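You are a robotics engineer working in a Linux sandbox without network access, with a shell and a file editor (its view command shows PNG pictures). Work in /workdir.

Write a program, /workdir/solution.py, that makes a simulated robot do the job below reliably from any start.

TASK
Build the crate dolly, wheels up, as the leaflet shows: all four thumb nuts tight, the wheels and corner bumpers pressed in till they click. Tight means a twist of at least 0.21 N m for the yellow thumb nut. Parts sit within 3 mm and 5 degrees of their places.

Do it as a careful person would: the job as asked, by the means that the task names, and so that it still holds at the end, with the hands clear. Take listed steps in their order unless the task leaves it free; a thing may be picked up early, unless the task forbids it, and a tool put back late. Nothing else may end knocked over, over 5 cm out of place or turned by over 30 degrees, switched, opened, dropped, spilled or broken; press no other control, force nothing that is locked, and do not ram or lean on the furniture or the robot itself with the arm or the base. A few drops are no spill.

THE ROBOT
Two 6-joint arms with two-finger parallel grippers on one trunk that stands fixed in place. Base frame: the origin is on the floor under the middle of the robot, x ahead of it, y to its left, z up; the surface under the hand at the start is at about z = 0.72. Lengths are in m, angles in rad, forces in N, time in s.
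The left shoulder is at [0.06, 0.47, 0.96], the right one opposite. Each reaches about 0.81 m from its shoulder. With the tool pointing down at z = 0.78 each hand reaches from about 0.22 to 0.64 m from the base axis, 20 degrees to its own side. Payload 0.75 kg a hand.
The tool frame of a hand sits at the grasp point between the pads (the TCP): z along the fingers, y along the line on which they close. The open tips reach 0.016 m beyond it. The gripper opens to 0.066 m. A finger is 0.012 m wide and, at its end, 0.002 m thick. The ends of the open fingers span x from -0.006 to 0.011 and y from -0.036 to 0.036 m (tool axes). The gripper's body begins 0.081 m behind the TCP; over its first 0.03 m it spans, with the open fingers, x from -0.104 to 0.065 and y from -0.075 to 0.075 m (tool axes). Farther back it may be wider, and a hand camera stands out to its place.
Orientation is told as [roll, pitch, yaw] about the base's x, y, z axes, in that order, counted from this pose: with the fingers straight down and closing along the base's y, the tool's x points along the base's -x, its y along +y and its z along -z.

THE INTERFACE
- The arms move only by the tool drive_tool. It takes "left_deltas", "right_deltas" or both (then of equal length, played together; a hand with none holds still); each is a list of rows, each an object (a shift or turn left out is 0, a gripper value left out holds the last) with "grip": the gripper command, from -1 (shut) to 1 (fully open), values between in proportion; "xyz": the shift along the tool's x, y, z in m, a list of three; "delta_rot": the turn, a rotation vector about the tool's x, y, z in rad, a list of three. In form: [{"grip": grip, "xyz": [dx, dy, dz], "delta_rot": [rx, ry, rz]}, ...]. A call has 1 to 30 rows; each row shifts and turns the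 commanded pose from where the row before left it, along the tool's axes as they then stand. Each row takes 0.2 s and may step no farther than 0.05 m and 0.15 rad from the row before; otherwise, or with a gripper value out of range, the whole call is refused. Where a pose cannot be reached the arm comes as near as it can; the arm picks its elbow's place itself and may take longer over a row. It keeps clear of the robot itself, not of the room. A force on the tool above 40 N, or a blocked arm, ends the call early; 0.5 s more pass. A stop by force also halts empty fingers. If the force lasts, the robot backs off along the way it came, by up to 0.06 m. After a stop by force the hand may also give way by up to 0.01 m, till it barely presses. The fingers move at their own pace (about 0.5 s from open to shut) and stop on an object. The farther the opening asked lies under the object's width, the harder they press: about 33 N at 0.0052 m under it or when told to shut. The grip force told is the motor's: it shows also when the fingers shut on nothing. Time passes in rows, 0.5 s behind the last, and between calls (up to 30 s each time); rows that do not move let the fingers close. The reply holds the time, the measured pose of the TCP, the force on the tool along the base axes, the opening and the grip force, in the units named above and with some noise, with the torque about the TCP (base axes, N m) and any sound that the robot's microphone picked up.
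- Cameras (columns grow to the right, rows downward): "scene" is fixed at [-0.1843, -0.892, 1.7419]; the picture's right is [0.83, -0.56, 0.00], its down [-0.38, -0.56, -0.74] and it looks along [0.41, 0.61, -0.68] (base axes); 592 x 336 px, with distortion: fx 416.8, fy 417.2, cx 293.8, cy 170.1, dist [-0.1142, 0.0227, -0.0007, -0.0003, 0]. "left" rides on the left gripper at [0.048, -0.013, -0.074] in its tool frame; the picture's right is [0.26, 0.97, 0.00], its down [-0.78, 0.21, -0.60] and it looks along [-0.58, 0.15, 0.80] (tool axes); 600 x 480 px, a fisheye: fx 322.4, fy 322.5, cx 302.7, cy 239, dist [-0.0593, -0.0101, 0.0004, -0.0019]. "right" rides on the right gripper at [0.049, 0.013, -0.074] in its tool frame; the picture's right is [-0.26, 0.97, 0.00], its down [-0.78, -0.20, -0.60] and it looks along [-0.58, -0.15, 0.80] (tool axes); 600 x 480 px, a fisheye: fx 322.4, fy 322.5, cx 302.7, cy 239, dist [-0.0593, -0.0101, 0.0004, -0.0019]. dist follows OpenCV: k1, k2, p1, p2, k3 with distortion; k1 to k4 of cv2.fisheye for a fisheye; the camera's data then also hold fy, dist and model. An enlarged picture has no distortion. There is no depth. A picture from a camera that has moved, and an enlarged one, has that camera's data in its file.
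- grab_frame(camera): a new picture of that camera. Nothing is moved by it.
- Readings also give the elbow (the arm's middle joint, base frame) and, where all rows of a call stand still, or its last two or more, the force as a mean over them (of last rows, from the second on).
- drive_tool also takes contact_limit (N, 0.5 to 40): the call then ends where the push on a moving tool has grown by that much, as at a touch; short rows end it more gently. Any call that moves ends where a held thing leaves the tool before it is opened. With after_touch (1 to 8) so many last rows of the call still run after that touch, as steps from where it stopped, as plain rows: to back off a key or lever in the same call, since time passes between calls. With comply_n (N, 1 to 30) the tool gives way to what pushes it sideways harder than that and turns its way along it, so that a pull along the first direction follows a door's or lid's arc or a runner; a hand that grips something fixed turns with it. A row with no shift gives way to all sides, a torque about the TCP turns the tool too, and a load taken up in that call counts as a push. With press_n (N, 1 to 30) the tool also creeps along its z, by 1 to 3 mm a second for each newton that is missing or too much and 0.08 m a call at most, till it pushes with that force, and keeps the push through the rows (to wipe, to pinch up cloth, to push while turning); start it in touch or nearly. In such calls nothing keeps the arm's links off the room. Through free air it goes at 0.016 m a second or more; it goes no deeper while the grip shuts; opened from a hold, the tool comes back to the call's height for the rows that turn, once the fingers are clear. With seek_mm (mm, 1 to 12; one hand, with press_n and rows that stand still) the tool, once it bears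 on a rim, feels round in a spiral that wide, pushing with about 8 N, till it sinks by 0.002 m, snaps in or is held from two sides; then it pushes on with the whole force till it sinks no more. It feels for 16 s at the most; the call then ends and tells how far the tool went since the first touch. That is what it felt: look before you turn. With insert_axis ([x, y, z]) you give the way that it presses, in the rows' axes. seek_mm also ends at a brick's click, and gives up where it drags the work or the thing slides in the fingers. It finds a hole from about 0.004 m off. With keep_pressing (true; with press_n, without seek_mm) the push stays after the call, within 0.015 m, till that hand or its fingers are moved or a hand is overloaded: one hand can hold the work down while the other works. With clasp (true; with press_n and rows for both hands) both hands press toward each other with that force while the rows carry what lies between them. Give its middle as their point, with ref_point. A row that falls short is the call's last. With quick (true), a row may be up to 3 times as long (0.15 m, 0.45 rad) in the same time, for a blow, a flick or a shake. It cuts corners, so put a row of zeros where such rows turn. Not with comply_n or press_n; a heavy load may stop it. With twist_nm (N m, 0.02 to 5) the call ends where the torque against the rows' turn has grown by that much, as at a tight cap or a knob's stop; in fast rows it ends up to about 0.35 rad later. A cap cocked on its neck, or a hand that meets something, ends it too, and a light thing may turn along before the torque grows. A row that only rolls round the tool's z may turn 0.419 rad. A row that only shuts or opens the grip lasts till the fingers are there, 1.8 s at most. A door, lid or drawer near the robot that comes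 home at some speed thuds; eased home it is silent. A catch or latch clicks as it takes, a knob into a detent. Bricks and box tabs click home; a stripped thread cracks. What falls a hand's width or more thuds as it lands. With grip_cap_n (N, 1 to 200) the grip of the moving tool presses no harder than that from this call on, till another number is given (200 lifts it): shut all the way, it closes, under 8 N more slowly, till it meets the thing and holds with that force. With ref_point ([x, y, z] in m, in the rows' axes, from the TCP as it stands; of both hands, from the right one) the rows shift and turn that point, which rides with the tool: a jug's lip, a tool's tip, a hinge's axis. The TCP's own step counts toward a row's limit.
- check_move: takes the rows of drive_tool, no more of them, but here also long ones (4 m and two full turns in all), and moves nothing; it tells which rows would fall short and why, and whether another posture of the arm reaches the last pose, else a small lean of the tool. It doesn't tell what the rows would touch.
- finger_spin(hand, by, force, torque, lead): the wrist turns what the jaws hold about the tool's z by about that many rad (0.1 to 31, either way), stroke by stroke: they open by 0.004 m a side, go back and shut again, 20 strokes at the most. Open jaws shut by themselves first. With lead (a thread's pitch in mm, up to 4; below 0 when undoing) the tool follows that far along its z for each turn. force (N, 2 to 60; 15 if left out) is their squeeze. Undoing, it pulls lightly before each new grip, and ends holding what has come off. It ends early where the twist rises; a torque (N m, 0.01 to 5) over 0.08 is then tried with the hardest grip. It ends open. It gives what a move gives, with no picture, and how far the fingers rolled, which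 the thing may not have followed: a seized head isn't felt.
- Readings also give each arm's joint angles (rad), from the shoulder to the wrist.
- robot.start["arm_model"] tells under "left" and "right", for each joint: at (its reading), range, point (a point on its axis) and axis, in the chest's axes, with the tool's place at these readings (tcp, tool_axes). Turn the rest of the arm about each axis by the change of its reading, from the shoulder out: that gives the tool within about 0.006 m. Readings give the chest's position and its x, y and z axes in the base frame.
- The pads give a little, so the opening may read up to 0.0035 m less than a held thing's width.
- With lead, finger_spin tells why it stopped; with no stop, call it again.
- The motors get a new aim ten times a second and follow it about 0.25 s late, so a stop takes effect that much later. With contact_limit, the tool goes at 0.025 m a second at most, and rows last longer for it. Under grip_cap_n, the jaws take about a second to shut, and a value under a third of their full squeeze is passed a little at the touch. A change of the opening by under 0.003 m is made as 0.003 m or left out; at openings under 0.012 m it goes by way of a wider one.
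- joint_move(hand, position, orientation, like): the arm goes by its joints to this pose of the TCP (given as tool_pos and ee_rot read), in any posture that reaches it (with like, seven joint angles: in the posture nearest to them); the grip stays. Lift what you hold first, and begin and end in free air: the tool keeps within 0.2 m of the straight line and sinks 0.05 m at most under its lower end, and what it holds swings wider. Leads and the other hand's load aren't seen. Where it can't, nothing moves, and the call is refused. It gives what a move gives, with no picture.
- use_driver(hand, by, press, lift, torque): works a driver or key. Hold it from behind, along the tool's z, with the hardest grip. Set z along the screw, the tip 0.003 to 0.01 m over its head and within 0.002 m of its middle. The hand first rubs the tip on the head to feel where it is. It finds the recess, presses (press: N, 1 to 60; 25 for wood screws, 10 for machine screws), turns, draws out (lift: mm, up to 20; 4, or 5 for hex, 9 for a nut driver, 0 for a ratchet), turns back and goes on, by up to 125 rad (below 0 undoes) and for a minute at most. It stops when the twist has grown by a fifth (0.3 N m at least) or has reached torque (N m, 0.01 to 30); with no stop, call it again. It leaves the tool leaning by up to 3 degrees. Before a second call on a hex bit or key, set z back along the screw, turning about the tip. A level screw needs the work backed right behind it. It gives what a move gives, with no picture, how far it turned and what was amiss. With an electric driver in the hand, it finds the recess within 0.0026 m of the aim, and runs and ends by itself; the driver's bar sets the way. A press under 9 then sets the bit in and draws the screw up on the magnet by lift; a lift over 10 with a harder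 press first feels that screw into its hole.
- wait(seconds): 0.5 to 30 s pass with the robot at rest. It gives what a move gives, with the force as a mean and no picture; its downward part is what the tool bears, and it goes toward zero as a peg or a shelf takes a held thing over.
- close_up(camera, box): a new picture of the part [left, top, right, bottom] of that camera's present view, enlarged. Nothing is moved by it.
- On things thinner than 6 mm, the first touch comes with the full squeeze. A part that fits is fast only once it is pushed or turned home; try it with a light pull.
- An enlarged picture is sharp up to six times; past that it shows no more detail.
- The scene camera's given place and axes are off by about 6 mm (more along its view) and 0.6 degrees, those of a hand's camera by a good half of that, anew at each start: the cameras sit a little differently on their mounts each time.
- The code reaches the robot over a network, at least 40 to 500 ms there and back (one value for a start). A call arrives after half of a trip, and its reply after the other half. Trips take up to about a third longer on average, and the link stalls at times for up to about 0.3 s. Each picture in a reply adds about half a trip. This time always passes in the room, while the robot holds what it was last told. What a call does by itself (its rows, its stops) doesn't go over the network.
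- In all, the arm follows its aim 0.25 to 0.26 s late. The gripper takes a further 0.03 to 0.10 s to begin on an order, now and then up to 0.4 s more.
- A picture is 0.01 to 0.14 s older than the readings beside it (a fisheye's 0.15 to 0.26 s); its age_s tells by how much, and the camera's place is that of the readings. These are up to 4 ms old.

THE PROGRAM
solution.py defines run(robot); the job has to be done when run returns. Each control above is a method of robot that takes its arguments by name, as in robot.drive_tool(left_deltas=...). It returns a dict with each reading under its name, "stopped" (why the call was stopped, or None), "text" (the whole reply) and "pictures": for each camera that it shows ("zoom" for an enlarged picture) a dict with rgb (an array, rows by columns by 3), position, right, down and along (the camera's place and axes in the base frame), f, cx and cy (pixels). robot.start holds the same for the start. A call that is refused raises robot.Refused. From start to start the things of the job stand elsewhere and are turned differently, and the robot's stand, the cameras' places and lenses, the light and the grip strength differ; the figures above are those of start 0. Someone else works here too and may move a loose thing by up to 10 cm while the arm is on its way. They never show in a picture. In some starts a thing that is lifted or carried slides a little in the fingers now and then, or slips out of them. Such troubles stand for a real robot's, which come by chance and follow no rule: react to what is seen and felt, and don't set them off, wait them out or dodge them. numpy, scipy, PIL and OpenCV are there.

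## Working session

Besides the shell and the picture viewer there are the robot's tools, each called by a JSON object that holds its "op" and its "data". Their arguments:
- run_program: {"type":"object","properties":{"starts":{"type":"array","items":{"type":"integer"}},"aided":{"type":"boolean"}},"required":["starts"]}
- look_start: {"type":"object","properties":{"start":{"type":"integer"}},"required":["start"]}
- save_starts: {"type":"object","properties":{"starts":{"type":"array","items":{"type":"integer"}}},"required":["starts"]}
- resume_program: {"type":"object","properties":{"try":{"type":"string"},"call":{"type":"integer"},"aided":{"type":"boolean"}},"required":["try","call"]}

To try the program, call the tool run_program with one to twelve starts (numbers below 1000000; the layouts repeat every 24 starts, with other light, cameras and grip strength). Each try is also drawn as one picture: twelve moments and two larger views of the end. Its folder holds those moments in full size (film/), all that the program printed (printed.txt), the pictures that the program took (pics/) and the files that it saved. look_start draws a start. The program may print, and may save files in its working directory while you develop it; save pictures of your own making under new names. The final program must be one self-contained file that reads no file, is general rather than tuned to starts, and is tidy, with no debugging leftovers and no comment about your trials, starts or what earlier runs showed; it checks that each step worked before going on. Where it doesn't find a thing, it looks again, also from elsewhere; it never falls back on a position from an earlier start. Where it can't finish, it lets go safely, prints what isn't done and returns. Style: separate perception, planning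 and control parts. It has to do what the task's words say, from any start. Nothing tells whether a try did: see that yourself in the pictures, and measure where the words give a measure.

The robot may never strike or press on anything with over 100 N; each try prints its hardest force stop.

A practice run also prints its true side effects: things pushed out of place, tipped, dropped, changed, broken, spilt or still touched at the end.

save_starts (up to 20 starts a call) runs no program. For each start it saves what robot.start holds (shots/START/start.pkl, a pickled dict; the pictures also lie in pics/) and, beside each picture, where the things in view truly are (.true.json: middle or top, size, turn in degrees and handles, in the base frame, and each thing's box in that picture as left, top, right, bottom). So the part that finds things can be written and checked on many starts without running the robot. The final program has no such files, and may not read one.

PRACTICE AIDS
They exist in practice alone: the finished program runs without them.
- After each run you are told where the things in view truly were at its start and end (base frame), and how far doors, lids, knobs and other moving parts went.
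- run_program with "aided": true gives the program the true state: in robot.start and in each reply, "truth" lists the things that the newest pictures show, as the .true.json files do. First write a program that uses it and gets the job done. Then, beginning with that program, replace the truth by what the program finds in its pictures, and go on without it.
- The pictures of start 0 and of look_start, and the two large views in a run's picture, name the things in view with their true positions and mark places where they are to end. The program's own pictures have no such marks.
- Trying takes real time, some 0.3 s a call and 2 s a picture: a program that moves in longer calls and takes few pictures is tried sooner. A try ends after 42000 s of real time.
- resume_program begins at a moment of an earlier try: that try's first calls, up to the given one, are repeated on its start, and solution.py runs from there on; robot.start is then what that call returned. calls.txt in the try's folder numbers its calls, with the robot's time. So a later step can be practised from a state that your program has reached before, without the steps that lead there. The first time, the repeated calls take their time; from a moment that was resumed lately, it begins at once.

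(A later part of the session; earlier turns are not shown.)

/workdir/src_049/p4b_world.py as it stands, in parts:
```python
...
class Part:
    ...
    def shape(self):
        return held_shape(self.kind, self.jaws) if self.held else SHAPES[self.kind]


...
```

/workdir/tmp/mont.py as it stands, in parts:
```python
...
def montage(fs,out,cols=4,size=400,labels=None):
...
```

{"op": "run_program", "data": {"starts": [189,190,191,192,193,194,195,196,197,198,199,200]}}

```text
start 189: the program ran to its end; ended at 2262 s after 1354 calls; force stops 0; side effects: none; picture: runs/049_start189/film.png
truly, at the start (base frame, m): dolly brace middle [0.357, 0.142, 0.74], turned -90.0 degrees; dolly brace middle [0.357, -0.202, 0.74], turned -90.0 degrees; wheel fork middle [0.466, 0.228, 0.747], turned -90.0 degrees; wheel fork middle [0.593, 0.228, 0.747], turned -90.0 degrees; wheel fork middle [0.465, -0.288, 0.747], turned -90.0 degrees; wheel fork middle [0.63, -0.279, 0.747], turned -78.0 degrees; yellow thumb nut middle [0.295, 0.215, 0.728], turned -80.0 degrees; dolly wheel middle [0.302, 0.158, 0.739], turned 84.0 degrees; corner bumper middle [0.45, 0.331, 0.736], turned 144.0 degrees; yellow thumb nut middle [0.38, 0.386, 0.734], turned -78.0 degrees; dolly wheel middle [0.657, 0.294, 0.745], turned 104.0 degrees; corner bumper middle [0.558, 0.306, 0.736], turned -151.0 degrees; yellow thumb nut middle [0.427, -0.355, 0.734], turned -90.0 degrees; dolly wheel middle [0.507, -0.358, 0.751], turned -90.0 degrees; corner bumper middle [0.676, -0.439, 0.734], turned -50.0 degrees; yellow thumb nut middle [0.354, -0.484, 0.728], turned -172.0 degrees
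truly, at the end (base frame, m): dolly brace middle [0.599, -0.031, 0.746], turned -90.0 degrees; dolly brace middle [0.467, -0.03, 0.746], turned -90.0 degrees; wheel fork middle [0.599, 0.076, 0.771], turned 180.0 degrees; wheel fork middle [0.467, 0.076, 0.771], turned 180.0 degrees; wheel fork middle [0.598, -0.136, 0.771], turned 0.0 degrees; wheel fork middle [0.466, -0.137, 0.771], turned 0.0 degrees; yellow thumb nut middle [0.598, 0.042, 0.761], turned 151.0 degrees; dolly wheel middle [0.468, 0.105, 0.784], turned 179.0 degrees; corner bumper middle [0.421, 0.158, 0.753], turned 119.0 degrees; yellow thumb nut middle [0.466, 0.042, 0.761], turned -97.0 degrees; dolly wheel middle [0.6, 0.104, 0.784], turned 180.0 degrees; corner bumper middle [0.645, 0.156, 0.753], turned 73.0 degrees; yellow thumb nut middle [0.598, -0.102, 0.761], turned 174.0 degrees; dolly wheel middle [0.598, -0.165, 0.784], turned 180.0 degrees; corner bumper middle [0.419, -0.216, 0.753], turned 85.0 degrees; yellow thumb nut middle [0.466, -0.102, 0.761], turned -38.0 degrees
The dolly is built.
The far left nut was tightened with 0.51 N m.
The far right nut was tightened with 0.51 N m.
The near left nut was tightened with 0.49 N m.
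The near right nut was tightened with 0.52 N m.
Setback (1 x): the wheel is no longer there.
Setback (1 x): the near right bumper does not go on.

start 190: the program ran to its end; ended at 2151 s after 1316 calls; force stops 0; side effects: none; picture: runs/049_start190/film.png
truly, at the start (base frame, m): dolly brace middle [0.357, 0.092, 0.74], turned -90.0 degrees; dolly brace middle [0.357, -0.252, 0.74], turned -90.0 degrees; wheel fork middle [0.466, 0.21, 0.747], turned 9.0 degrees; wheel fork middle [0.638, 0.169, 0.747], turned -93.0 degrees; wheel fork middle [0.465, -0.338, 0.747], turned -90.0 degrees; wheel fork middle [0.592, -0.338, 0.747], turned -90.0 degrees; yellow thumb nut middle [0.512, 0.371, 0.728], turned -94.0 degrees; dolly wheel middle [0.584, 0.392, 0.739], turned 80.0 degrees; corner bumper middle [0.388, 0.382, 0.73], turned -5.0 degrees; yellow thumb nut middle [0.325, 0.289, 0.734], turned -70.0 degrees; dolly wheel middle [0.654, 0.289, 0.745], turned -97.0 degrees; corner bumper middle [0.597, 0.313, 0.736], turned -90.0 degrees; yellow thumb nut middle [0.427, -0.405, 0.734], turned -90.0 degrees; dolly wheel middle [0.507, -0.408, 0.751], turned -90.0 degrees; corner bumper middle [0.496, -0.532, 0.73], turned -136.0 degrees; yellow thumb nut middle [0.372, -0.439, 0.734], turned 111.0 degrees
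truly, at the end (base frame, m): dolly brace middle [0.597, -0.079, 0.746], turned -90.0 degrees; dolly brace middle [0.464, -0.08, 0.746], turned -90.0 degrees; wheel fork middle [0.597, 0.027, 0.771], turned -180.0 degrees; wheel fork middle [0.465, 0.027, 0.771], turned -180.0 degrees; wheel fork middle [0.597, -0.185, 0.771], turned 0.0 degrees; wheel fork middle [0.465, -0.185, 0.771], turned 0.0 degrees; yellow thumb nut middle [0.597, -0.007, 0.761], turned -153.0 degrees; dolly wheel middle [0.465, 0.056, 0.784], turned -180.0 degrees; corner bumper middle [0.419, 0.108, 0.753], turned -31.0 degrees; yellow thumb nut middle [0.465, -0.007, 0.761], turned -87.0 degrees; dolly wheel middle [0.597, 0.056, 0.784], turned -180.0 degrees; corner bumper middle [0.643, 0.107, 0.753], turned 165.0 degrees; yellow thumb nut middle [0.596, -0.151, 0.761], turned 0.0 degrees; dolly wheel middle [0.597, -0.214, 0.784], turned -180.0 degrees; corner bumper middle [0.642, -0.267, 0.753], turned -46.0 degrees; yellow thumb nut middle [0.464, -0.151, 0.761], turned 25.0 degrees
The dolly is built.
The far left nut was tightened with 0.55 N m.
The far right nut was tightened with 0.38 N m.
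The near left nut was tightened with 0.50 N m.
The near right nut was tightened with 0.45 N m.
Setback (1 x): the wheel is no longer there.

start 191: the program ran to its end; ended at 2227 s after 1174 calls; force stops 0; side effects: none; picture: runs/049_start191/film.png
truly, at the start (base frame, m): dolly brace middle [0.357, 0.142, 0.74], turned -90.0 degrees; dolly brace middle [0.357, -0.202, 0.74], turned -90.0 degrees; wheel fork middle [0.331, 0.356, 0.747], turned 86.0 degrees; wheel fork middle [0.593, 0.228, 0.747], turned -90.0 degrees; wheel fork middle [0.465, -0.288, 0.747], turned -90.0 degrees; wheel fork middle [0.61, -0.27, 0.747], turned 103.0 degrees; yellow thumb nut middle [0.443, 0.45, 0.728], turned 170.0 degrees; dolly wheel middle [0.542, 0.459, 0.739], turned 84.0 degrees; corner bumper middle [0.464, 0.291, 0.736], turned 41.0 degrees; yellow thumb nut middle [0.413, 0.226, 0.734], turned 58.0 degrees; dolly wheel middle [0.556, 0.342, 0.745], turned 171.0 degrees; corner bumper middle [0.65, 0.362, 0.736], turned -76.0 degrees; yellow thumb nut middle [0.443, -0.338, 0.734], turned -31.0 degrees; dolly wheel middle [0.549, -0.36, 0.745], turned -90.0 degrees; corner bumper middle [0.529, -0.482, 0.73], turned -2.0 degrees; yellow thumb nut middle [0.394, -0.404, 0.734], turned 32.0 degrees
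truly, at the end (base frame, m): dolly brace middle [0.599, -0.031, 0.746], turned -90.0 degrees; dolly brace middle [0.467, -0.03, 0.746], turned -90.0 degrees; wheel fork middle [0.468, 0.076, 0.771], turned -180.0 degrees; wheel fork middle [0.6, 0.077, 0.771], turned 180.0 degrees; wheel fork middle [0.599, -0.137, 0.771], turned 0.0 degrees; wheel fork middle [0.467, -0.137, 0.771], turned 0.0 degrees; yellow thumb nut middle [0.599, 0.042, 0.761], turned 57.0 degrees; dolly wheel middle [0.468, 0.105, 0.784], turned 180.0 degrees; corner bumper middle [0.645, 0.157, 0.753], turned -62.0 degrees; yellow thumb nut middle [0.467, 0.042, 0.761], turned -49.0 degrees; dolly wheel middle [0.6, 0.105, 0.784], turned 179.0 degrees; corner bumper middle [0.421, 0.157, 0.753], turned 28.0 degrees; yellow thumb nut middle [0.599, -0.102, 0.761], turned 114.0 degrees; dolly wheel middle [0.599, -0.166, 0.784], turned -179.0 degrees; corner bumper middle [0.644, -0.217, 0.753], turned 103.0 degrees; yellow thumb nut middle [0.467, -0.102, 0.761], turned 136.0 degrees
The dolly is built.
The far left nut was tightened with 0.47 N m.
The far right nut was tightened with 0.50 N m.
The near left nut was tightened with 0.49 N m.
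The near right nut was tightened with 0.53 N m.
Setback (1 x): the nut is no longer there.
Setback (1 x): the wheel lies otherwise than it seemed.

start 192: the program ran to its end; ended at 2198 s after 1282 calls; force stops 0; side effects: none; picture: runs/049_start192/film.png
truly, at the start (base frame, m): dolly brace middle [0.307, 0.142, 0.74], turned -90.0 degrees; dolly brace middle [0.307, -0.202, 0.74], turned -90.0 degrees; wheel fork middle [0.415, 0.228, 0.747], turned -90.0 degrees; wheel fork middle [0.542, 0.228, 0.747], turned -90.0 degrees; wheel fork middle [0.415, -0.288, 0.747], turned -90.0 degrees; wheel fork middle [0.542, -0.288, 0.747], turned -90.0 degrees; yellow thumb nut middle [0.249, 0.135, 0.728], turned 79.0 degrees; dolly wheel middle [0.541, 0.473, 0.739], turned 72.0 degrees; corner bumper middle [0.436, 0.355, 0.736], turned -78.0 degrees; yellow thumb nut middle [0.456, 0.426, 0.728], turned 94.0 degrees; dolly wheel middle [0.61, 0.34, 0.745], turned -20.0 degrees; corner bumper middle [0.547, 0.363, 0.736], turned -90.0 degrees; yellow thumb nut middle [0.377, -0.355, 0.734], turned -90.0 degrees; dolly wheel middle [0.457, -0.358, 0.751], turned -90.0 degrees; corner bumper middle [0.395, -0.44, 0.736], turned 124.0 degrees; yellow thumb nut middle [0.295, -0.425, 0.734], turned 109.0 degrees
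truly, at the end (base frame, m): dolly brace middle [0.548, -0.027, 0.746], turned -90.0 degrees; dolly brace middle [0.415, -0.028, 0.746], turned -90.0 degrees; wheel fork middle [0.415, 0.078, 0.771], turned 180.0 degrees; wheel fork middle [0.548, 0.078, 0.771], turned -180.0 degrees; wheel fork middle [0.548, -0.135, 0.771], turned 0.0 degrees; wheel fork middle [0.416, -0.135, 0.771], turned 0.0 degrees; yellow thumb nut middle [0.547, 0.044, 0.761], turned 57.0 degrees; dolly wheel middle [0.415, 0.107, 0.784], turned -180.0 degrees; corner bumper middle [0.593, 0.159, 0.753], turned -109.0 degrees; yellow thumb nut middle [0.415, 0.044, 0.761], turned -29.0 degrees; dolly wheel middle [0.548, 0.106, 0.784], turned -179.0 degrees; corner bumper middle [0.369, 0.159, 0.753], turned -134.0 degrees; yellow thumb nut middle [0.416, -0.1, 0.761], turned 44.0 degrees; dolly wheel middle [0.548, -0.163, 0.784], turned 1.0 degrees; corner bumper middle [0.594, -0.215, 0.753], turned -100.0 degrees; yellow thumb nut middle [0.548, -0.1, 0.761], turned -110.0 degrees
The dolly is built.
The far left nut was tightened with 0.46 N m.
The far right nut was tightened with 0.57 N m.
The near left nut was tightened with 0.45 N m.
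The near right nut was tightened with 0.50 N m.
Setback (1 x): the nut lies otherwise than it seemed.

start 193: the program ran to its end; ended at 2069 s after 1251 calls; force stops 0; side effects: none; picture: runs/049_start193/film.png
truly, at the start (base frame, m): dolly brace middle [0.307, 0.092, 0.74], turned -90.0 degrees; dolly brace middle [0.307, -0.252, 0.74], turned -90.0 degrees; wheel fork middle [0.416, 0.178, 0.747], turned -90.0 degrees; wheel fork middle [0.543, 0.178, 0.747], turned -90.0 degrees; wheel fork middle [0.415, -0.338, 0.747], turned -90.0 degrees; wheel fork middle [0.542, -0.338, 0.747], turned -90.0 degrees; yellow thumb nut middle [0.401, 0.243, 0.734], turned 26.0 degrees; dolly wheel middle [0.57, 0.423, 0.739], turned 91.0 degrees; corner bumper middle [0.337, 0.352, 0.734], turned -52.0 degrees; yellow thumb nut middle [0.318, 0.298, 0.734], turned 89.0 degrees; dolly wheel middle [0.606, 0.255, 0.745], turned -88.0 degrees; corner bumper middle [0.547, 0.313, 0.736], turned -90.0 degrees; yellow thumb nut middle [0.377, -0.405, 0.734], turned -90.0 degrees; dolly wheel middle [0.457, -0.408, 0.751], turned -90.0 degrees; corner bumper middle [0.603, -0.524, 0.73], turned -42.0 degrees; yellow thumb nut middle [0.545, -0.529, 0.728], turned 175.0 degrees
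truly, at the end (base frame, m): dolly brace middle [0.548, -0.082, 0.746], turned -90.0 degrees; dolly brace middle [0.416, -0.081, 0.746], turned -90.0 degrees; wheel fork middle [0.417, 0.026, 0.771], turned 179.0 degrees; wheel fork middle [0.549, 0.025, 0.771], turned 180.0 degrees; wheel fork middle [0.416, -0.187, 0.771], turned 0.0 degrees; wheel fork middle [0.549, -0.188, 0.771], turned 0.0 degrees; yellow thumb nut middle [0.417, -0.009, 0.761], turned -99.0 degrees; dolly wheel middle [0.417, 0.054, 0.784], turned 180.0 degrees; corner bumper middle [0.371, 0.106, 0.753], turned -7.0 degrees; yellow thumb nut middle [0.549, -0.01, 0.761], turned -3.0 degrees; dolly wheel middle [0.55, 0.054, 0.784], turned 180.0 degrees; corner bumper middle [0.595, 0.105, 0.753], turned 164.0 degrees; yellow thumb nut middle [0.416, -0.153, 0.761], turned -166.0 degrees; dolly wheel middle [0.548, -0.216, 0.784], turned 0.0 degrees; corner bumper middle [0.594, -0.269, 0.753], turned 19.0 degrees; yellow thumb nut middle [0.548, -0.154, 0.761], turned -113.0 degrees
The dolly is built.
The far left nut was tightened with 0.44 N m.
The far right nut was tightened with 0.52 N m.
The near left nut was tightened with 0.44 N m.
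The near right nut was tightened with 0.49 N m.
Setback (1 x): the fork has slid too far in the hand.
Setback (1 x): stopped in row 10 (left hand): the held thing left the tool.

start 194: the program ran to its end; ended at 2284 s after 1257 calls; force stops 0; side effects: none; picture: runs/049_start194/film.png
truly, at the start (base frame, m): dolly brace middle [0.307, 0.142, 0.74], turned -90.0 degrees; dolly brace middle [0.307, -0.202, 0.74], turned -90.0 degrees; wheel fork middle [0.399, 0.306, 0.747], turned 176.0 degrees; wheel fork middle [0.543, 0.228, 0.747], turned -90.0 degrees; wheel fork middle [0.415, -0.288, 0.747], turned -90.0 degrees; wheel fork middle [0.542, -0.288, 0.747], turned -90.0 degrees; yellow thumb nut middle [0.471, 0.346, 0.734], turned 111.0 degrees; dolly wheel middle [0.487, 0.439, 0.739], turned -55.0 degrees; corner bumper middle [0.295, 0.389, 0.736], turned 38.0 degrees; yellow thumb nut middle [0.452, 0.28, 0.734], turned -10.0 degrees; dolly wheel middle [0.547, 0.298, 0.751], turned -90.0 degrees; corner bumper middle [0.547, 0.363, 0.736], turned -90.0 degrees; yellow thumb nut middle [0.377, -0.355, 0.734], turned -90.0 degrees; dolly wheel middle [0.457, -0.358, 0.751], turned -90.0 degrees; corner bumper middle [0.457, -0.485, 0.73], turned -59.0 degrees; yellow thumb nut middle [0.377, -0.42, 0.734], turned -90.0 degrees
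truly, at the end (base frame, m): dolly brace middle [0.549, -0.032, 0.746], turned -91.0 degrees; dolly brace middle [0.417, -0.03, 0.746], turned -91.0 degrees; wheel fork middle [0.55, 0.074, 0.771], turned 179.0 degrees; wheel fork middle [0.418, 0.075, 0.771], turned 179.0 degrees; wheel fork middle [0.415, -0.138, 0.771], turned -1.0 degrees; wheel fork middle [0.548, -0.138, 0.771], turned -1.0 degrees; yellow thumb nut middle [0.417, 0.041, 0.761], turned -71.0 degrees; dolly wheel middle [0.418, 0.104, 0.784], turned 180.0 degrees; corner bumper middle [0.372, 0.156, 0.753], turned -8.0 degrees; yellow thumb nut middle [0.549, 0.04, 0.761], turned 3.0 degrees; dolly wheel middle [0.55, 0.103, 0.784], turned 179.0 degrees; corner bumper middle [0.596, 0.154, 0.753], turned 143.0 degrees; yellow thumb nut middle [0.416, -0.103, 0.761], turned 55.0 degrees; dolly wheel middle [0.547, -0.167, 0.784], turned -1.0 degrees; corner bumper middle [0.592, -0.22, 0.753], turned 147.0 degrees; yellow thumb nut middle [0.548, -0.104, 0.761], turned 10.0 degrees
The dolly is built.
The far left nut was tightened with 0.52 N m.
The far right nut was tightened with 0.42 N m.
The near left nut was tightened with 0.45 N m.
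The near right nut was tightened with 0.44 N m.

start 195: the program ran to its end; ended at 2291 s after 1253 calls; force stops 0; side effects: none; picture: runs/049_start195/film.png
truly, at the start (base frame, m): dolly brace middle [0.357, 0.192, 0.74], turned -90.0 degrees; dolly brace middle [0.357, -0.152, 0.74], turned -90.0 degrees; wheel fork middle [0.465, 0.32, 0.747], turned 17.0 degrees; wheel fork middle [0.593, 0.278, 0.747], turned -90.0 degrees; wheel fork middle [0.465, -0.238, 0.747], turned -90.0 degrees; wheel fork middle [0.632, -0.248, 0.747], turned -80.0 degrees; yellow thumb nut middle [0.548, 0.519, 0.728], turned 76.0 degrees; dolly wheel middle [0.464, 0.417, 0.745], turned 83.0 degrees; corner bumper middle [0.467, 0.498, 0.73], turned -68.0 degrees; yellow thumb nut middle [0.523, 0.428, 0.734], turned 78.0 degrees; dolly wheel middle [0.595, 0.358, 0.745], turned 167.0 degrees; corner bumper middle [0.597, 0.413, 0.736], turned -90.0 degrees; yellow thumb nut middle [0.427, -0.305, 0.734], turned -90.0 degrees; dolly wheel middle [0.507, -0.308, 0.751], turned -90.0 degrees; corner bumper middle [0.413, -0.392, 0.736], turned -114.0 degrees; yellow thumb nut middle [0.671, -0.387, 0.731], turned -89.0 degrees
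truly, at the end (base frame, m): dolly brace middle [0.466, 0.021, 0.746], turned -90.0 degrees; dolly brace middle [0.598, 0.021, 0.746], turned -90.0 degrees; wheel fork middle [0.598, 0.126, 0.771], turned 180.0 degrees; wheel fork middle [0.466, 0.127, 0.771], turned 180.0 degrees; wheel fork middle [0.597, -0.086, 0.771], turned 0.0 degrees; wheel fork middle [0.465, -0.085, 0.771], turned 0.0 degrees; yellow thumb nut middle [0.597, 0.092, 0.761], turned -152.0 degrees; dolly wheel middle [0.599, 0.154, 0.784], turned 180.0 degrees; corner bumper middle [0.644, 0.207, 0.753], turned -130.0 degrees; yellow thumb nut middle [0.465, 0.092, 0.761], turned -117.0 degrees; dolly wheel middle [0.466, 0.155, 0.784], turned 180.0 degrees; corner bumper middle [0.42, 0.208, 0.753], turned -60.0 degrees; yellow thumb nut middle [0.597, -0.052, 0.761], turned -170.0 degrees; dolly wheel middle [0.597, -0.114, 0.784], turned 0.0 degrees; corner bumper middle [0.642, -0.167, 0.753], turned 4.0 degrees; yellow thumb nut middle [0.465, -0.052, 0.761], turned -168.0 degrees
The dolly is built.
The far left nut was tightened with 0.51 N m.
The far right nut was tightened with 0.50 N m.
The near left nut was tightened with 0.48 N m.
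The near right nut was tightened with 0.49 N m.

start 196: the program ran to its end; ended at 1971 s after 1214 calls; force stops 0; side effects: none; picture: runs/049_start196/film.png
truly, at the start (base frame, m): dolly brace middle [0.307, 0.192, 0.74], turned -90.0 degrees; dolly brace middle [0.307, -0.152, 0.74], turned -90.0 degrees; wheel fork middle [0.424, 0.295, 0.747], turned 12.0 degrees; wheel fork middle [0.543, 0.278, 0.747], turned -90.0 degrees; wheel fork middle [0.415, -0.238, 0.747], turned -90.0 degrees; wheel fork middle [0.542, -0.238, 0.747], turned -90.0 degrees; yellow thumb nut middle [0.333, 0.521, 0.728], turned 113.0 degrees; dolly wheel middle [0.282, 0.436, 0.745], turned 131.0 degrees; corner bumper middle [0.503, 0.506, 0.73], turned 13.0 degrees; yellow thumb nut middle [0.354, 0.45, 0.728], turned 78.0 degrees; dolly wheel middle [0.505, 0.391, 0.745], turned 116.0 degrees; corner bumper middle [0.607, 0.405, 0.736], turned -158.0 degrees; yellow thumb nut middle [0.377, -0.305, 0.734], turned -90.0 degrees; dolly wheel middle [0.429, -0.304, 0.745], turned -79.0 degrees; corner bumper middle [0.436, -0.422, 0.73], turned 65.0 degrees; yellow thumb nut middle [0.515, -0.337, 0.734], turned 171.0 degrees
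truly, at the end (base frame, m): dolly brace middle [0.416, 0.021, 0.746], turned -90.0 degrees; dolly brace middle [0.549, 0.02, 0.746], turned -90.0 degrees; wheel fork middle [0.549, 0.126, 0.771], turned -180.0 degrees; wheel fork middle [0.417, 0.126, 0.771], turned -180.0 degrees; wheel fork middle [0.418, -0.086, 0.771], turned 0.0 degrees; wheel fork middle [0.55, -0.086, 0.771], turned 0.0 degrees; yellow thumb nut middle [0.417, 0.092, 0.761], turned 77.0 degrees; dolly wheel middle [0.549, 0.155, 0.784], turned 180.0 degrees; corner bumper middle [0.594, 0.207, 0.753], turned 148.0 degrees; yellow thumb nut middle [0.549, 0.092, 0.761], turned -62.0 degrees; dolly wheel middle [0.417, 0.155, 0.784], turned -180.0 degrees; corner bumper middle [0.37, 0.207, 0.753], turned -29.0 degrees; yellow thumb nut middle [0.549, -0.052, 0.761], turned 38.0 degrees; dolly wheel middle [0.418, -0.114, 0.784], turned -180.0 degrees; corner bumper middle [0.595, -0.167, 0.753], turned -87.0 degrees; yellow thumb nut middle [0.417, -0.052, 0.761], turned -25.0 degrees
The dolly is built.
The far left nut was tightened with 0.51 N m.
The far right nut was tightened with 0.50 N m.
The near left nut was tightened with 0.50 N m.
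The near right nut was tightened with 0.46 N m.
Setback (1 x): the fork is no longer there.
Setback (1 x): the deck is not where it was.

start 197: the program ran to its end; ended at 2560 s after 1579 calls; force stops 3, the hardest at 46 N; side effects: none; picture: runs/049_start197/film.png
truly, at the start (base frame, m): dolly brace middle [0.407, 0.192, 0.74], turned -90.0 degrees; dolly brace middle [0.407, -0.152, 0.74], turned -90.0 degrees; wheel fork middle [0.516, 0.278, 0.747], turned -90.0 degrees; wheel fork middle [0.643, 0.278, 0.747], turned -90.0 degrees; wheel fork middle [0.515, -0.238, 0.747], turned -90.0 degrees; wheel fork middle [0.642, -0.238, 0.747], turned -90.0 degrees; yellow thumb nut middle [0.388, 0.487, 0.728], turned -164.0 degrees; dolly wheel middle [0.486, 0.464, 0.739], turned 5.0 degrees; corner bumper middle [0.5, 0.408, 0.736], turned -1.0 degrees; yellow thumb nut middle [0.634, 0.494, 0.728], turned 96.0 degrees; dolly wheel middle [0.691, 0.34, 0.745], turned 10.0 degrees; corner bumper middle [0.674, 0.414, 0.736], turned -180.0 degrees; yellow thumb nut middle [0.499, -0.313, 0.734], turned -145.0 degrees; dolly wheel middle [0.557, -0.308, 0.751], turned -90.0 degrees; corner bumper middle [0.729, -0.433, 0.73], turned 81.0 degrees; yellow thumb nut middle [0.391, -0.382, 0.734], turned -8.0 degrees
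truly, at the end (base frame, m): dolly brace middle [0.516, 0.018, 0.746], turned -90.0 degrees; dolly brace middle [0.648, 0.019, 0.746], turned -90.0 degrees; wheel fork middle [0.648, 0.124, 0.771], turned -180.0 degrees; wheel fork middle [0.516, 0.124, 0.771], turned -180.0 degrees; wheel fork middle [0.648, -0.088, 0.771], turned 0.0 degrees; wheel fork middle [0.516, -0.089, 0.771], turned 0.0 degrees; yellow thumb nut middle [0.515, 0.09, 0.761], turned -67.0 degrees; dolly wheel middle [0.516, 0.153, 0.784], turned -180.0 degrees; corner bumper middle [0.693, 0.205, 0.753], turned -149.0 degrees; yellow thumb nut middle [0.647, 0.09, 0.761], turned 44.0 degrees; dolly wheel middle [0.648, 0.153, 0.784], turned -180.0 degrees; corner bumper middle [0.469, 0.205, 0.753], turned -150.0 degrees; yellow thumb nut middle [0.515, -0.054, 0.761], turned 107.0 degrees; dolly wheel middle [0.648, -0.117, 0.784], turned 180.0 degrees; corner bumper middle [0.47, -0.169, 0.753], turned 179.0 degrees; yellow thumb nut middle [0.647, -0.054, 0.761], turned -125.0 degrees
truly, parts that move: barcode reader clear key slides from 0 (shut) to 2 (open) mm: -0 at the start, -0 to -0 on the way, -0 at the end
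The dolly is built.
The far left nut was tightened with 0.47 N m.
The far right nut was tightened with 0.45 N m.
The near left nut was tightened with 0.49 N m.
The near right nut was tightened with 0.45 N m.
Setback (1 x): stopped in row 7 (left hand): the held thing left the tool.
Setback (1 x): the far left bumper does not go on.
Setback (1 x): stopped in row 8 (left hand): the held thing left the tool.
Setback (2 x): stopped in row 4 (right hand): the force on the tool passed its limit at 40 N (the readings are from after the stop).
Setback (1 x): the deck is not where it was.
Setback (1 x): the deck does not show.
Setback (1 x): stopped in row 4 (right hand): the force on the tool passed its limit at 46 N (the readings are from after the stop).
Setback (1 x): the bumper has slid too far in the hand.

start 198: the program ran to its end; ended at 2124 s after 1362 calls; force stops 0; side effects: none; picture: runs/049_start198/film.png
truly, at the start (base frame, m): dolly brace middle [0.357, 0.042, 0.74], turned -90.0 degrees; dolly brace middle [0.357, -0.302, 0.74], turned -90.0 degrees; wheel fork middle [0.465, 0.128, 0.747], turned -90.0 degrees; wheel fork middle [0.592, 0.128, 0.747], turned -90.0 degrees; wheel fork middle [0.475, -0.401, 0.747], turned 88.0 degrees; wheel fork middle [0.592, -0.388, 0.747], turned -90.0 degrees; yellow thumb nut middle [0.369, 0.256, 0.734], turned 127.0 degrees; dolly wheel middle [0.437, 0.307, 0.739], turned 94.0 degrees; yellow thumb nut middle [0.301, 0.106, 0.728], turned -121.0 degrees; dolly wheel middle [0.597, 0.198, 0.751], turned -90.0 degrees; corner bumper middle [0.62, 0.267, 0.736], turned -64.0 degrees; yellow thumb nut middle [0.427, -0.455, 0.734], turned -90.0 degrees; dolly wheel middle [0.507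, -0.458, 0.751], turned -90.0 degrees; corner bumper middle [0.651, -0.532, 0.736], turned 112.0 degrees; yellow thumb nut middle [0.515, -0.579, 0.728], turned -114.0 degrees; dolly wheel middle [0.697, -0.463, 0.739], turned -11.0 degrees
truly, at the end (base frame, m): dolly brace middle [0.599, -0.13, 0.746], turned -90.0 degrees; dolly brace middle [0.466, -0.13, 0.746], turned 90.0 degrees; wheel fork middle [0.467, -0.024, 0.771], turned 180.0 degrees; wheel fork middle [0.599, -0.024, 0.771], turned 180.0 degrees; wheel fork middle [0.466, -0.237, 0.771], turned 0.0 degrees; wheel fork middle [0.598, -0.237, 0.771], turned 0.0 degrees; yellow thumb nut middle [0.466, -0.058, 0.761], turned -32.0 degrees; dolly wheel middle [0.467, 0.005, 0.784], turned -180.0 degrees; corner bumper middle [0.42, 0.058, 0.753], turned 89.0 degrees; yellow thumb nut middle [0.598, -0.058, 0.761], turned -143.0 degrees; dolly wheel middle [0.599, 0.005, 0.784], turned 0.0 degrees; corner bumper middle [0.644, 0.057, 0.753], turned -121.0 degrees; yellow thumb nut middle [0.466, -0.202, 0.761], turned -75.0 degrees; dolly wheel middle [0.598, -0.265, 0.784], turned 180.0 degrees; corner bumper middle [0.42, -0.316, 0.753], turned 23.0 degrees; yellow thumb nut middle [0.598, -0.202, 0.761], turned 78.0 degrees
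The dolly is built.
The far left nut was tightened with 0.48 N m.
The far right nut was tightened with 0.59 N m.
The near left nut was tightened with 0.52 N m.
The near right nut was tightened with 0.50 N m.
Setback (1 x): the near left nut does not run home.
Setback (1 x): the bumper has slid too far in the hand.
Setback (1 x): the near left bumper does not go on.

start 199: the program ran to its end; ended at 2221 s after 1363 calls; force stops 0; side effects: none; picture: runs/049_start199/film.png
truly, at the start (base frame, m): dolly brace middle [0.357, 0.192, 0.74], turned -90.0 degrees; dolly brace middle [0.357, -0.152, 0.74], turned -90.0 degrees; wheel fork middle [0.478, 0.486, 0.741], turned -87.0 degrees; wheel fork middle [0.637, 0.258, 0.747], turned -90.0 degrees; wheel fork middle [0.47, -0.222, 0.747], turned -104.0 degrees; wheel fork middle [0.592, -0.238, 0.747], turned -90.0 degrees; yellow thumb nut middle [0.293, 0.08, 0.728], turned 54.0 degrees; dolly wheel middle [0.434, 0.364, 0.745], turned -110.0 degrees; corner bumper middle [0.451, 0.286, 0.736], turned -113.0 degrees; yellow thumb nut middle [0.296, 0.211, 0.728], turned 114.0 degrees; dolly wheel middle [0.597, 0.348, 0.751], turned -90.0 degrees; corner bumper middle [0.664, 0.332, 0.736], turned 86.0 degrees; yellow thumb nut middle [0.427, -0.305, 0.734], turned -90.0 degrees; dolly wheel middle [0.507, -0.308, 0.751], turned -90.0 degrees; corner bumper middle [0.336, -0.375, 0.736], turned 3.0 degrees; yellow thumb nut middle [0.416, -0.395, 0.734], turned 46.0 degrees
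truly, at the end (base frame, m): dolly brace middle [0.466, 0.023, 0.746], turned -91.0 degrees; dolly brace middle [0.598, 0.022, 0.746], turned -90.0 degrees; wheel fork middle [0.6, 0.128, 0.771], turned 180.0 degrees; wheel fork middle [0.467, 0.13, 0.771], turned 180.0 degrees; wheel fork middle [0.599, -0.084, 0.771], turned 0.0 degrees; wheel fork middle [0.466, -0.084, 0.771], turned 0.0 degrees; yellow thumb nut middle [0.467, 0.095, 0.761], turned -73.0 degrees; dolly wheel middle [0.467, 0.158, 0.784], turned 180.0 degrees; corner bumper middle [0.645, 0.209, 0.753], turned 141.0 degrees; yellow thumb nut middle [0.599, 0.094, 0.761], turned -85.0 degrees; dolly wheel middle [0.6, 0.156, 0.784], turned 0.0 degrees; corner bumper middle [0.421, 0.21, 0.753], turned -152.0 degrees; yellow thumb nut middle [0.466, -0.049, 0.761], turned -48.0 degrees; dolly wheel middle [0.598, -0.113, 0.784], turned 180.0 degrees; corner bumper middle [0.419, -0.164, 0.753], turned 141.0 degrees; yellow thumb nut middle [0.598, -0.05, 0.761], turned 144.0 degrees
The dolly is built.
The far left nut was tightened with 0.49 N m.
The far right nut was tightened with 0.58 N m.
The near left nut was tightened with 0.58 N m.
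The near right nut was tightened with 0.44 N m.

start 200: the program ran to its end; ended at 2081 s after 1328 calls; force stops 0; side effects: none; picture: runs/049_start200/film.png
truly, at the start (base frame, m): dolly brace middle [0.357, 0.092, 0.74], turned -90.0 degrees; dolly brace middle [0.357, -0.252, 0.74], turned -90.0 degrees; wheel fork middle [0.466, 0.178, 0.747], turned -90.0 degrees; wheel fork middle [0.604, 0.18, 0.747], turned 81.0 degrees; wheel fork middle [0.465, -0.338, 0.747], turned -90.0 degrees; wheel fork middle [0.601, -0.339, 0.747], turned 84.0 degrees; yellow thumb nut middle [0.646, 0.397, 0.728], turned -13.0 degrees; dolly wheel middle [0.51, 0.305, 0.745], turned -168.0 degrees; corner bumper middle [0.574, 0.412, 0.73], turned 60.0 degrees; yellow thumb nut middle [0.403, 0.305, 0.734], turned -116.0 degrees; dolly wheel middle [0.656, 0.273, 0.745], turned 71.0 degrees; corner bumper middle [0.597, 0.313, 0.736], turned -90.0 degrees; yellow thumb nut middle [0.427, -0.405, 0.734], turned -90.0 degrees; dolly wheel middle [0.507, -0.408, 0.751], turned -90.0 degrees; corner bumper middle [0.539, -0.507, 0.735], turned 172.0 degrees; yellow thumb nut middle [0.336, -0.508, 0.731], turned 143.0 degrees
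truly, at the end (base frame, m): dolly brace middle [0.597, -0.081, 0.746], turned -90.0 degrees; dolly brace middle [0.466, -0.081, 0.746], turned -90.0 degrees; wheel fork middle [0.467, 0.026, 0.771], turned 180.0 degrees; wheel fork middle [0.598, 0.026, 0.771], turned 179.0 degrees; wheel fork middle [0.598, -0.187, 0.771], turned 0.0 degrees; wheel fork middle [0.466, -0.188, 0.771], turned 0.0 degrees; yellow thumb nut middle [0.466, -0.009, 0.761], turned -36.0 degrees; dolly wheel middle [0.599, 0.054, 0.784], turned 179.0 degrees; corner bumper middle [0.644, 0.106, 0.753], turned -121.0 degrees; yellow thumb nut middle [0.598, -0.009, 0.761], turned 133.0 degrees; dolly wheel middle [0.467, 0.055, 0.784], turned -180.0 degrees; corner bumper middle [0.42, 0.106, 0.753], turned -166.0 degrees; yellow thumb nut middle [0.597, -0.153, 0.761], turned 170.0 degrees; dolly wheel middle [0.598, -0.216, 0.784], turned 180.0 degrees; corner bumper middle [0.419, -0.268, 0.753], turned -45.0 degrees; yellow thumb nut middle [0.465, -0.153, 0.761], turned 151.0 degrees
The dolly is built.
The far left nut was tightened with 0.51 N m.
The far right nut was tightened with 0.47 N m.
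The near left nut was tightened with 0.49 N m.
The near right nut was tightened with 0.47 N m.
```

```bash
cd /workdir; ls runs/049_start197/film | head -20; grep -n -i "limit\|left the tool" runs/049_start197/calls.txt | cut -c1-220 | head; sed -n 1,5p runs/049_start197/calls.txt | cut -c1-250; cat tmp/fp.py; cat tmp/mont.py
```

```text
00_0s.png
01_59s.png
02_151s.png
03_245s.png
04_381s.png
05_585s.png
06_891s.png
07_1097s.png
08_1352s.png
09_1663s.png
10_2189s.png
11_2560s.png
1 1.0 s joint_move
2 1.8 s joint_move
3 6.1 s drive_tool
4 8.9 s drive_tool
5 9.0 s grab_frame
import glob,cv2,sys
from mont import montage
def fpics(run):
    d='/workdir/runs/'+run
    fs=sorted(glob.glob(d+'/pics/*.png'),key=lambda f:int(f.split('/')[-1].split('_')[0]))[3:]
    ns=[int(l.split()[0]) for l in open(d+'/calls.txt') if 'grab_frame' in l]
    return dict(zip(ns,fs))
def pattern(run,a=0,b=10**6):
    out=[];k=0
    for l in open('/workdir/runs/'+run+'/calls.txt'):
        w=l.split()
        if not a<=int(w[0])<=b: continue
        if w[3]=='drive_tool': k+=1; continue
        out.append(('%dd '%k if k>1 else '')+('J' if w[3]=='joint_move' else '')+w[0]); k=0
    return ' '.join(out)
if __name__=='__main__':
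    P=fpics(sys.argv[1])
    if sys.argv[2]=='p': print(pattern(sys.argv[1],*map(int,sys.argv[3:])))
    else:
        sel=[int(a) for a in sys.argv[3:]]; c=int(sys.argv[2])
        montage([P[n] for n in sel],'/workdir/tmp/a.png',c,1600//c if c>2 else 600,[str(n) for n in sel])
import sys,cv2,glob,numpy as np,os
def montage(fs,out,cols=4,size=400,labels=None):
    ims=[]
    for k,f in enumerate(fs):
        i=cv2.imread(f) if isinstance(f,str) else f
        s=size/max(i.shape[:2]); i=cv2.resize(i,None,fx=s,fy=s,interpolation=cv2.INTER_AREA if s<1 else cv2.INTER_CUBIC)
        o=np.zeros((size,size,3),np.uint8); o[:i.shape[0],:i.shape[1]]=i[:size,:size]
        lab=labels[k] if labels else (os.path.basename(f)[:-4] if isinstance(f,str) else str(k))
        cv2.putText(o,lab,(3,14),0,0.5,(0,255,0),1); ims.append(o)
    while len(ims)%cols: ims.append(np.zeros_like(ims[0]))
    cv2.imwrite(out,np.vstack([np.hstack(ims[i:i+cols]) for i in range(0,len(ims),cols)]))
if __name__=='__main__':
    run=glob.glob(f'/workdir/runs/{sys.argv[1]}*')[0]
    ns=[]
    for a in sys.argv[4:]:
        ns+= list(range(int(a.split('-')[0]),int(a.split('-')[1])+1)) if '-' in a else [int(a)]
    fs=[f for n in ns for f in sorted(glob.glob(f'{run}/pics/{n:03d}_*.png'))]
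    montage(fs,'/workdir/tmp/a.png',int(sys.argv[2]),int(sys.argv[3]))
```

View /workdir/runs/049_start197/film.png

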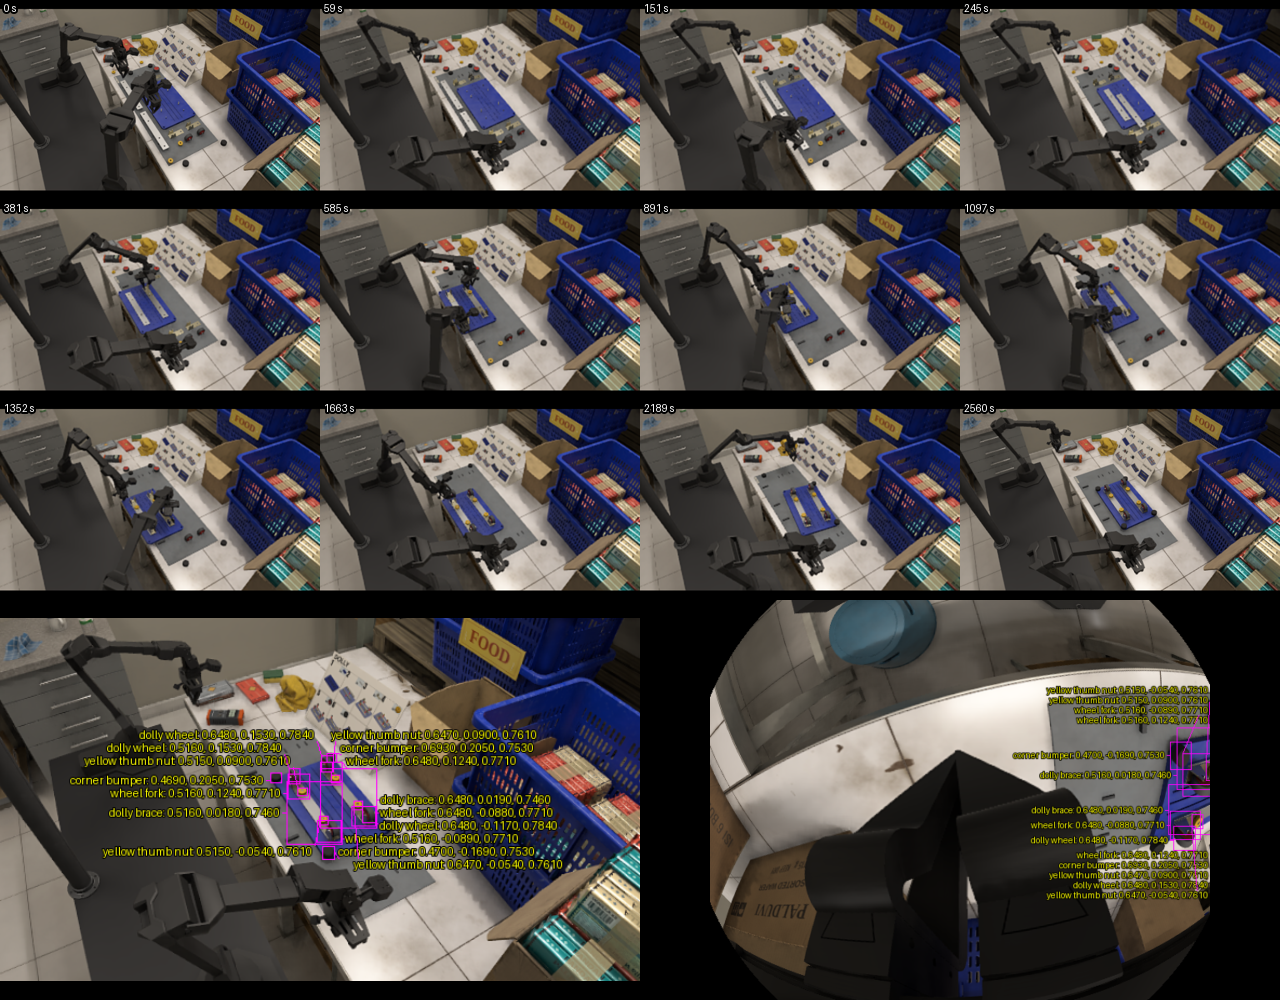

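```bash
cd /workdir/tmp; python3 - <<'E'
import glob,cv2,numpy as np
from mont import montage
ims=[];labs=[]
for s in range(189,201):
    f=sorted(glob.glob('/workdir/runs/049_start%d/film/*.png'%s))[-1]; i=cv2.imread(f)
    h,w=i.shape[:2]; ims.append(i[int(.36*h):int(.36*h)+int(.24*w),int(.385*w):int(.625*w)]); labs.append(str(s))
print(h,w)
montage(ims,'/workdir/tmp/b.png',4,400,labs)
E
python3 fp.py 049_start197 p | tr ' ' '\n' | grep -n J | tr '\n' ' '; echo; python3 fp.py 049_start197 p 1000 1579
```

```text
400 640
1:J1 2:J2 87:J205 310:J994 359:J1152 372:J1193 376:J1202 380:J1216 382:J1221 386:J1232 397:J1262 410:J1303 411:J1304 413:J1307 414:J1309 424:J1334 484:J1497 489:J1508 502:J1541 507:J1552 
1001 10d 1012 1014 7d 1022 1024 7d 1032 2d 1035 2d 1038 14d 1053 1055 9d 1065 1067 5d 1073 2d 1076 3d 1080 9d 1090 1092 7d 1100 1102 7d 1110 2d 1113 3d 1117 13d 1131 1133 8d 1142 1144 7d J1152 1154 2d 1157 3d 1161 9d 1171 1173 7d 1181 1183 9d J1193 1195 1197 4d J1202 1204 1206 9d J1216 4d J1221 1223 1225 6d J1232 1234 1236 5d 1242 1244 1246 8d 1255 1257 4d J1262 1264 2d 1267 2d 1270 13d 1284 1286 4d 1291 1293 9d J1303 J1304 2d J1307 J1309 3d 1313 1315 10d 1326 1327 1329 2d 1332 J1334 2d 1337 7d 1345 3d 1349 1351 1353 1355 1357 1359 1361 1363 3d 1367 1369 1371 1373 1375 1377 1379 1381 3d 1385 1387 8d 1396 1398 12d 1411 1412 3d 1416 1418 6d 1425 1427 10d 1438 1439 3d 1443 1445 7d 1453 1455 7d 1463 2d 1466 2d 1469 11d 1481 1483 5d 1489 1491 5d J1497 1499 2d 1502 5d J1508 1510 3d 1514 4d 1519 2d 1522 1524 8d 1533 1535 5d J1541 1543 2d 1546 5d J1552 1554 1556 5d 1562 2d 1565 3d 1569
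```

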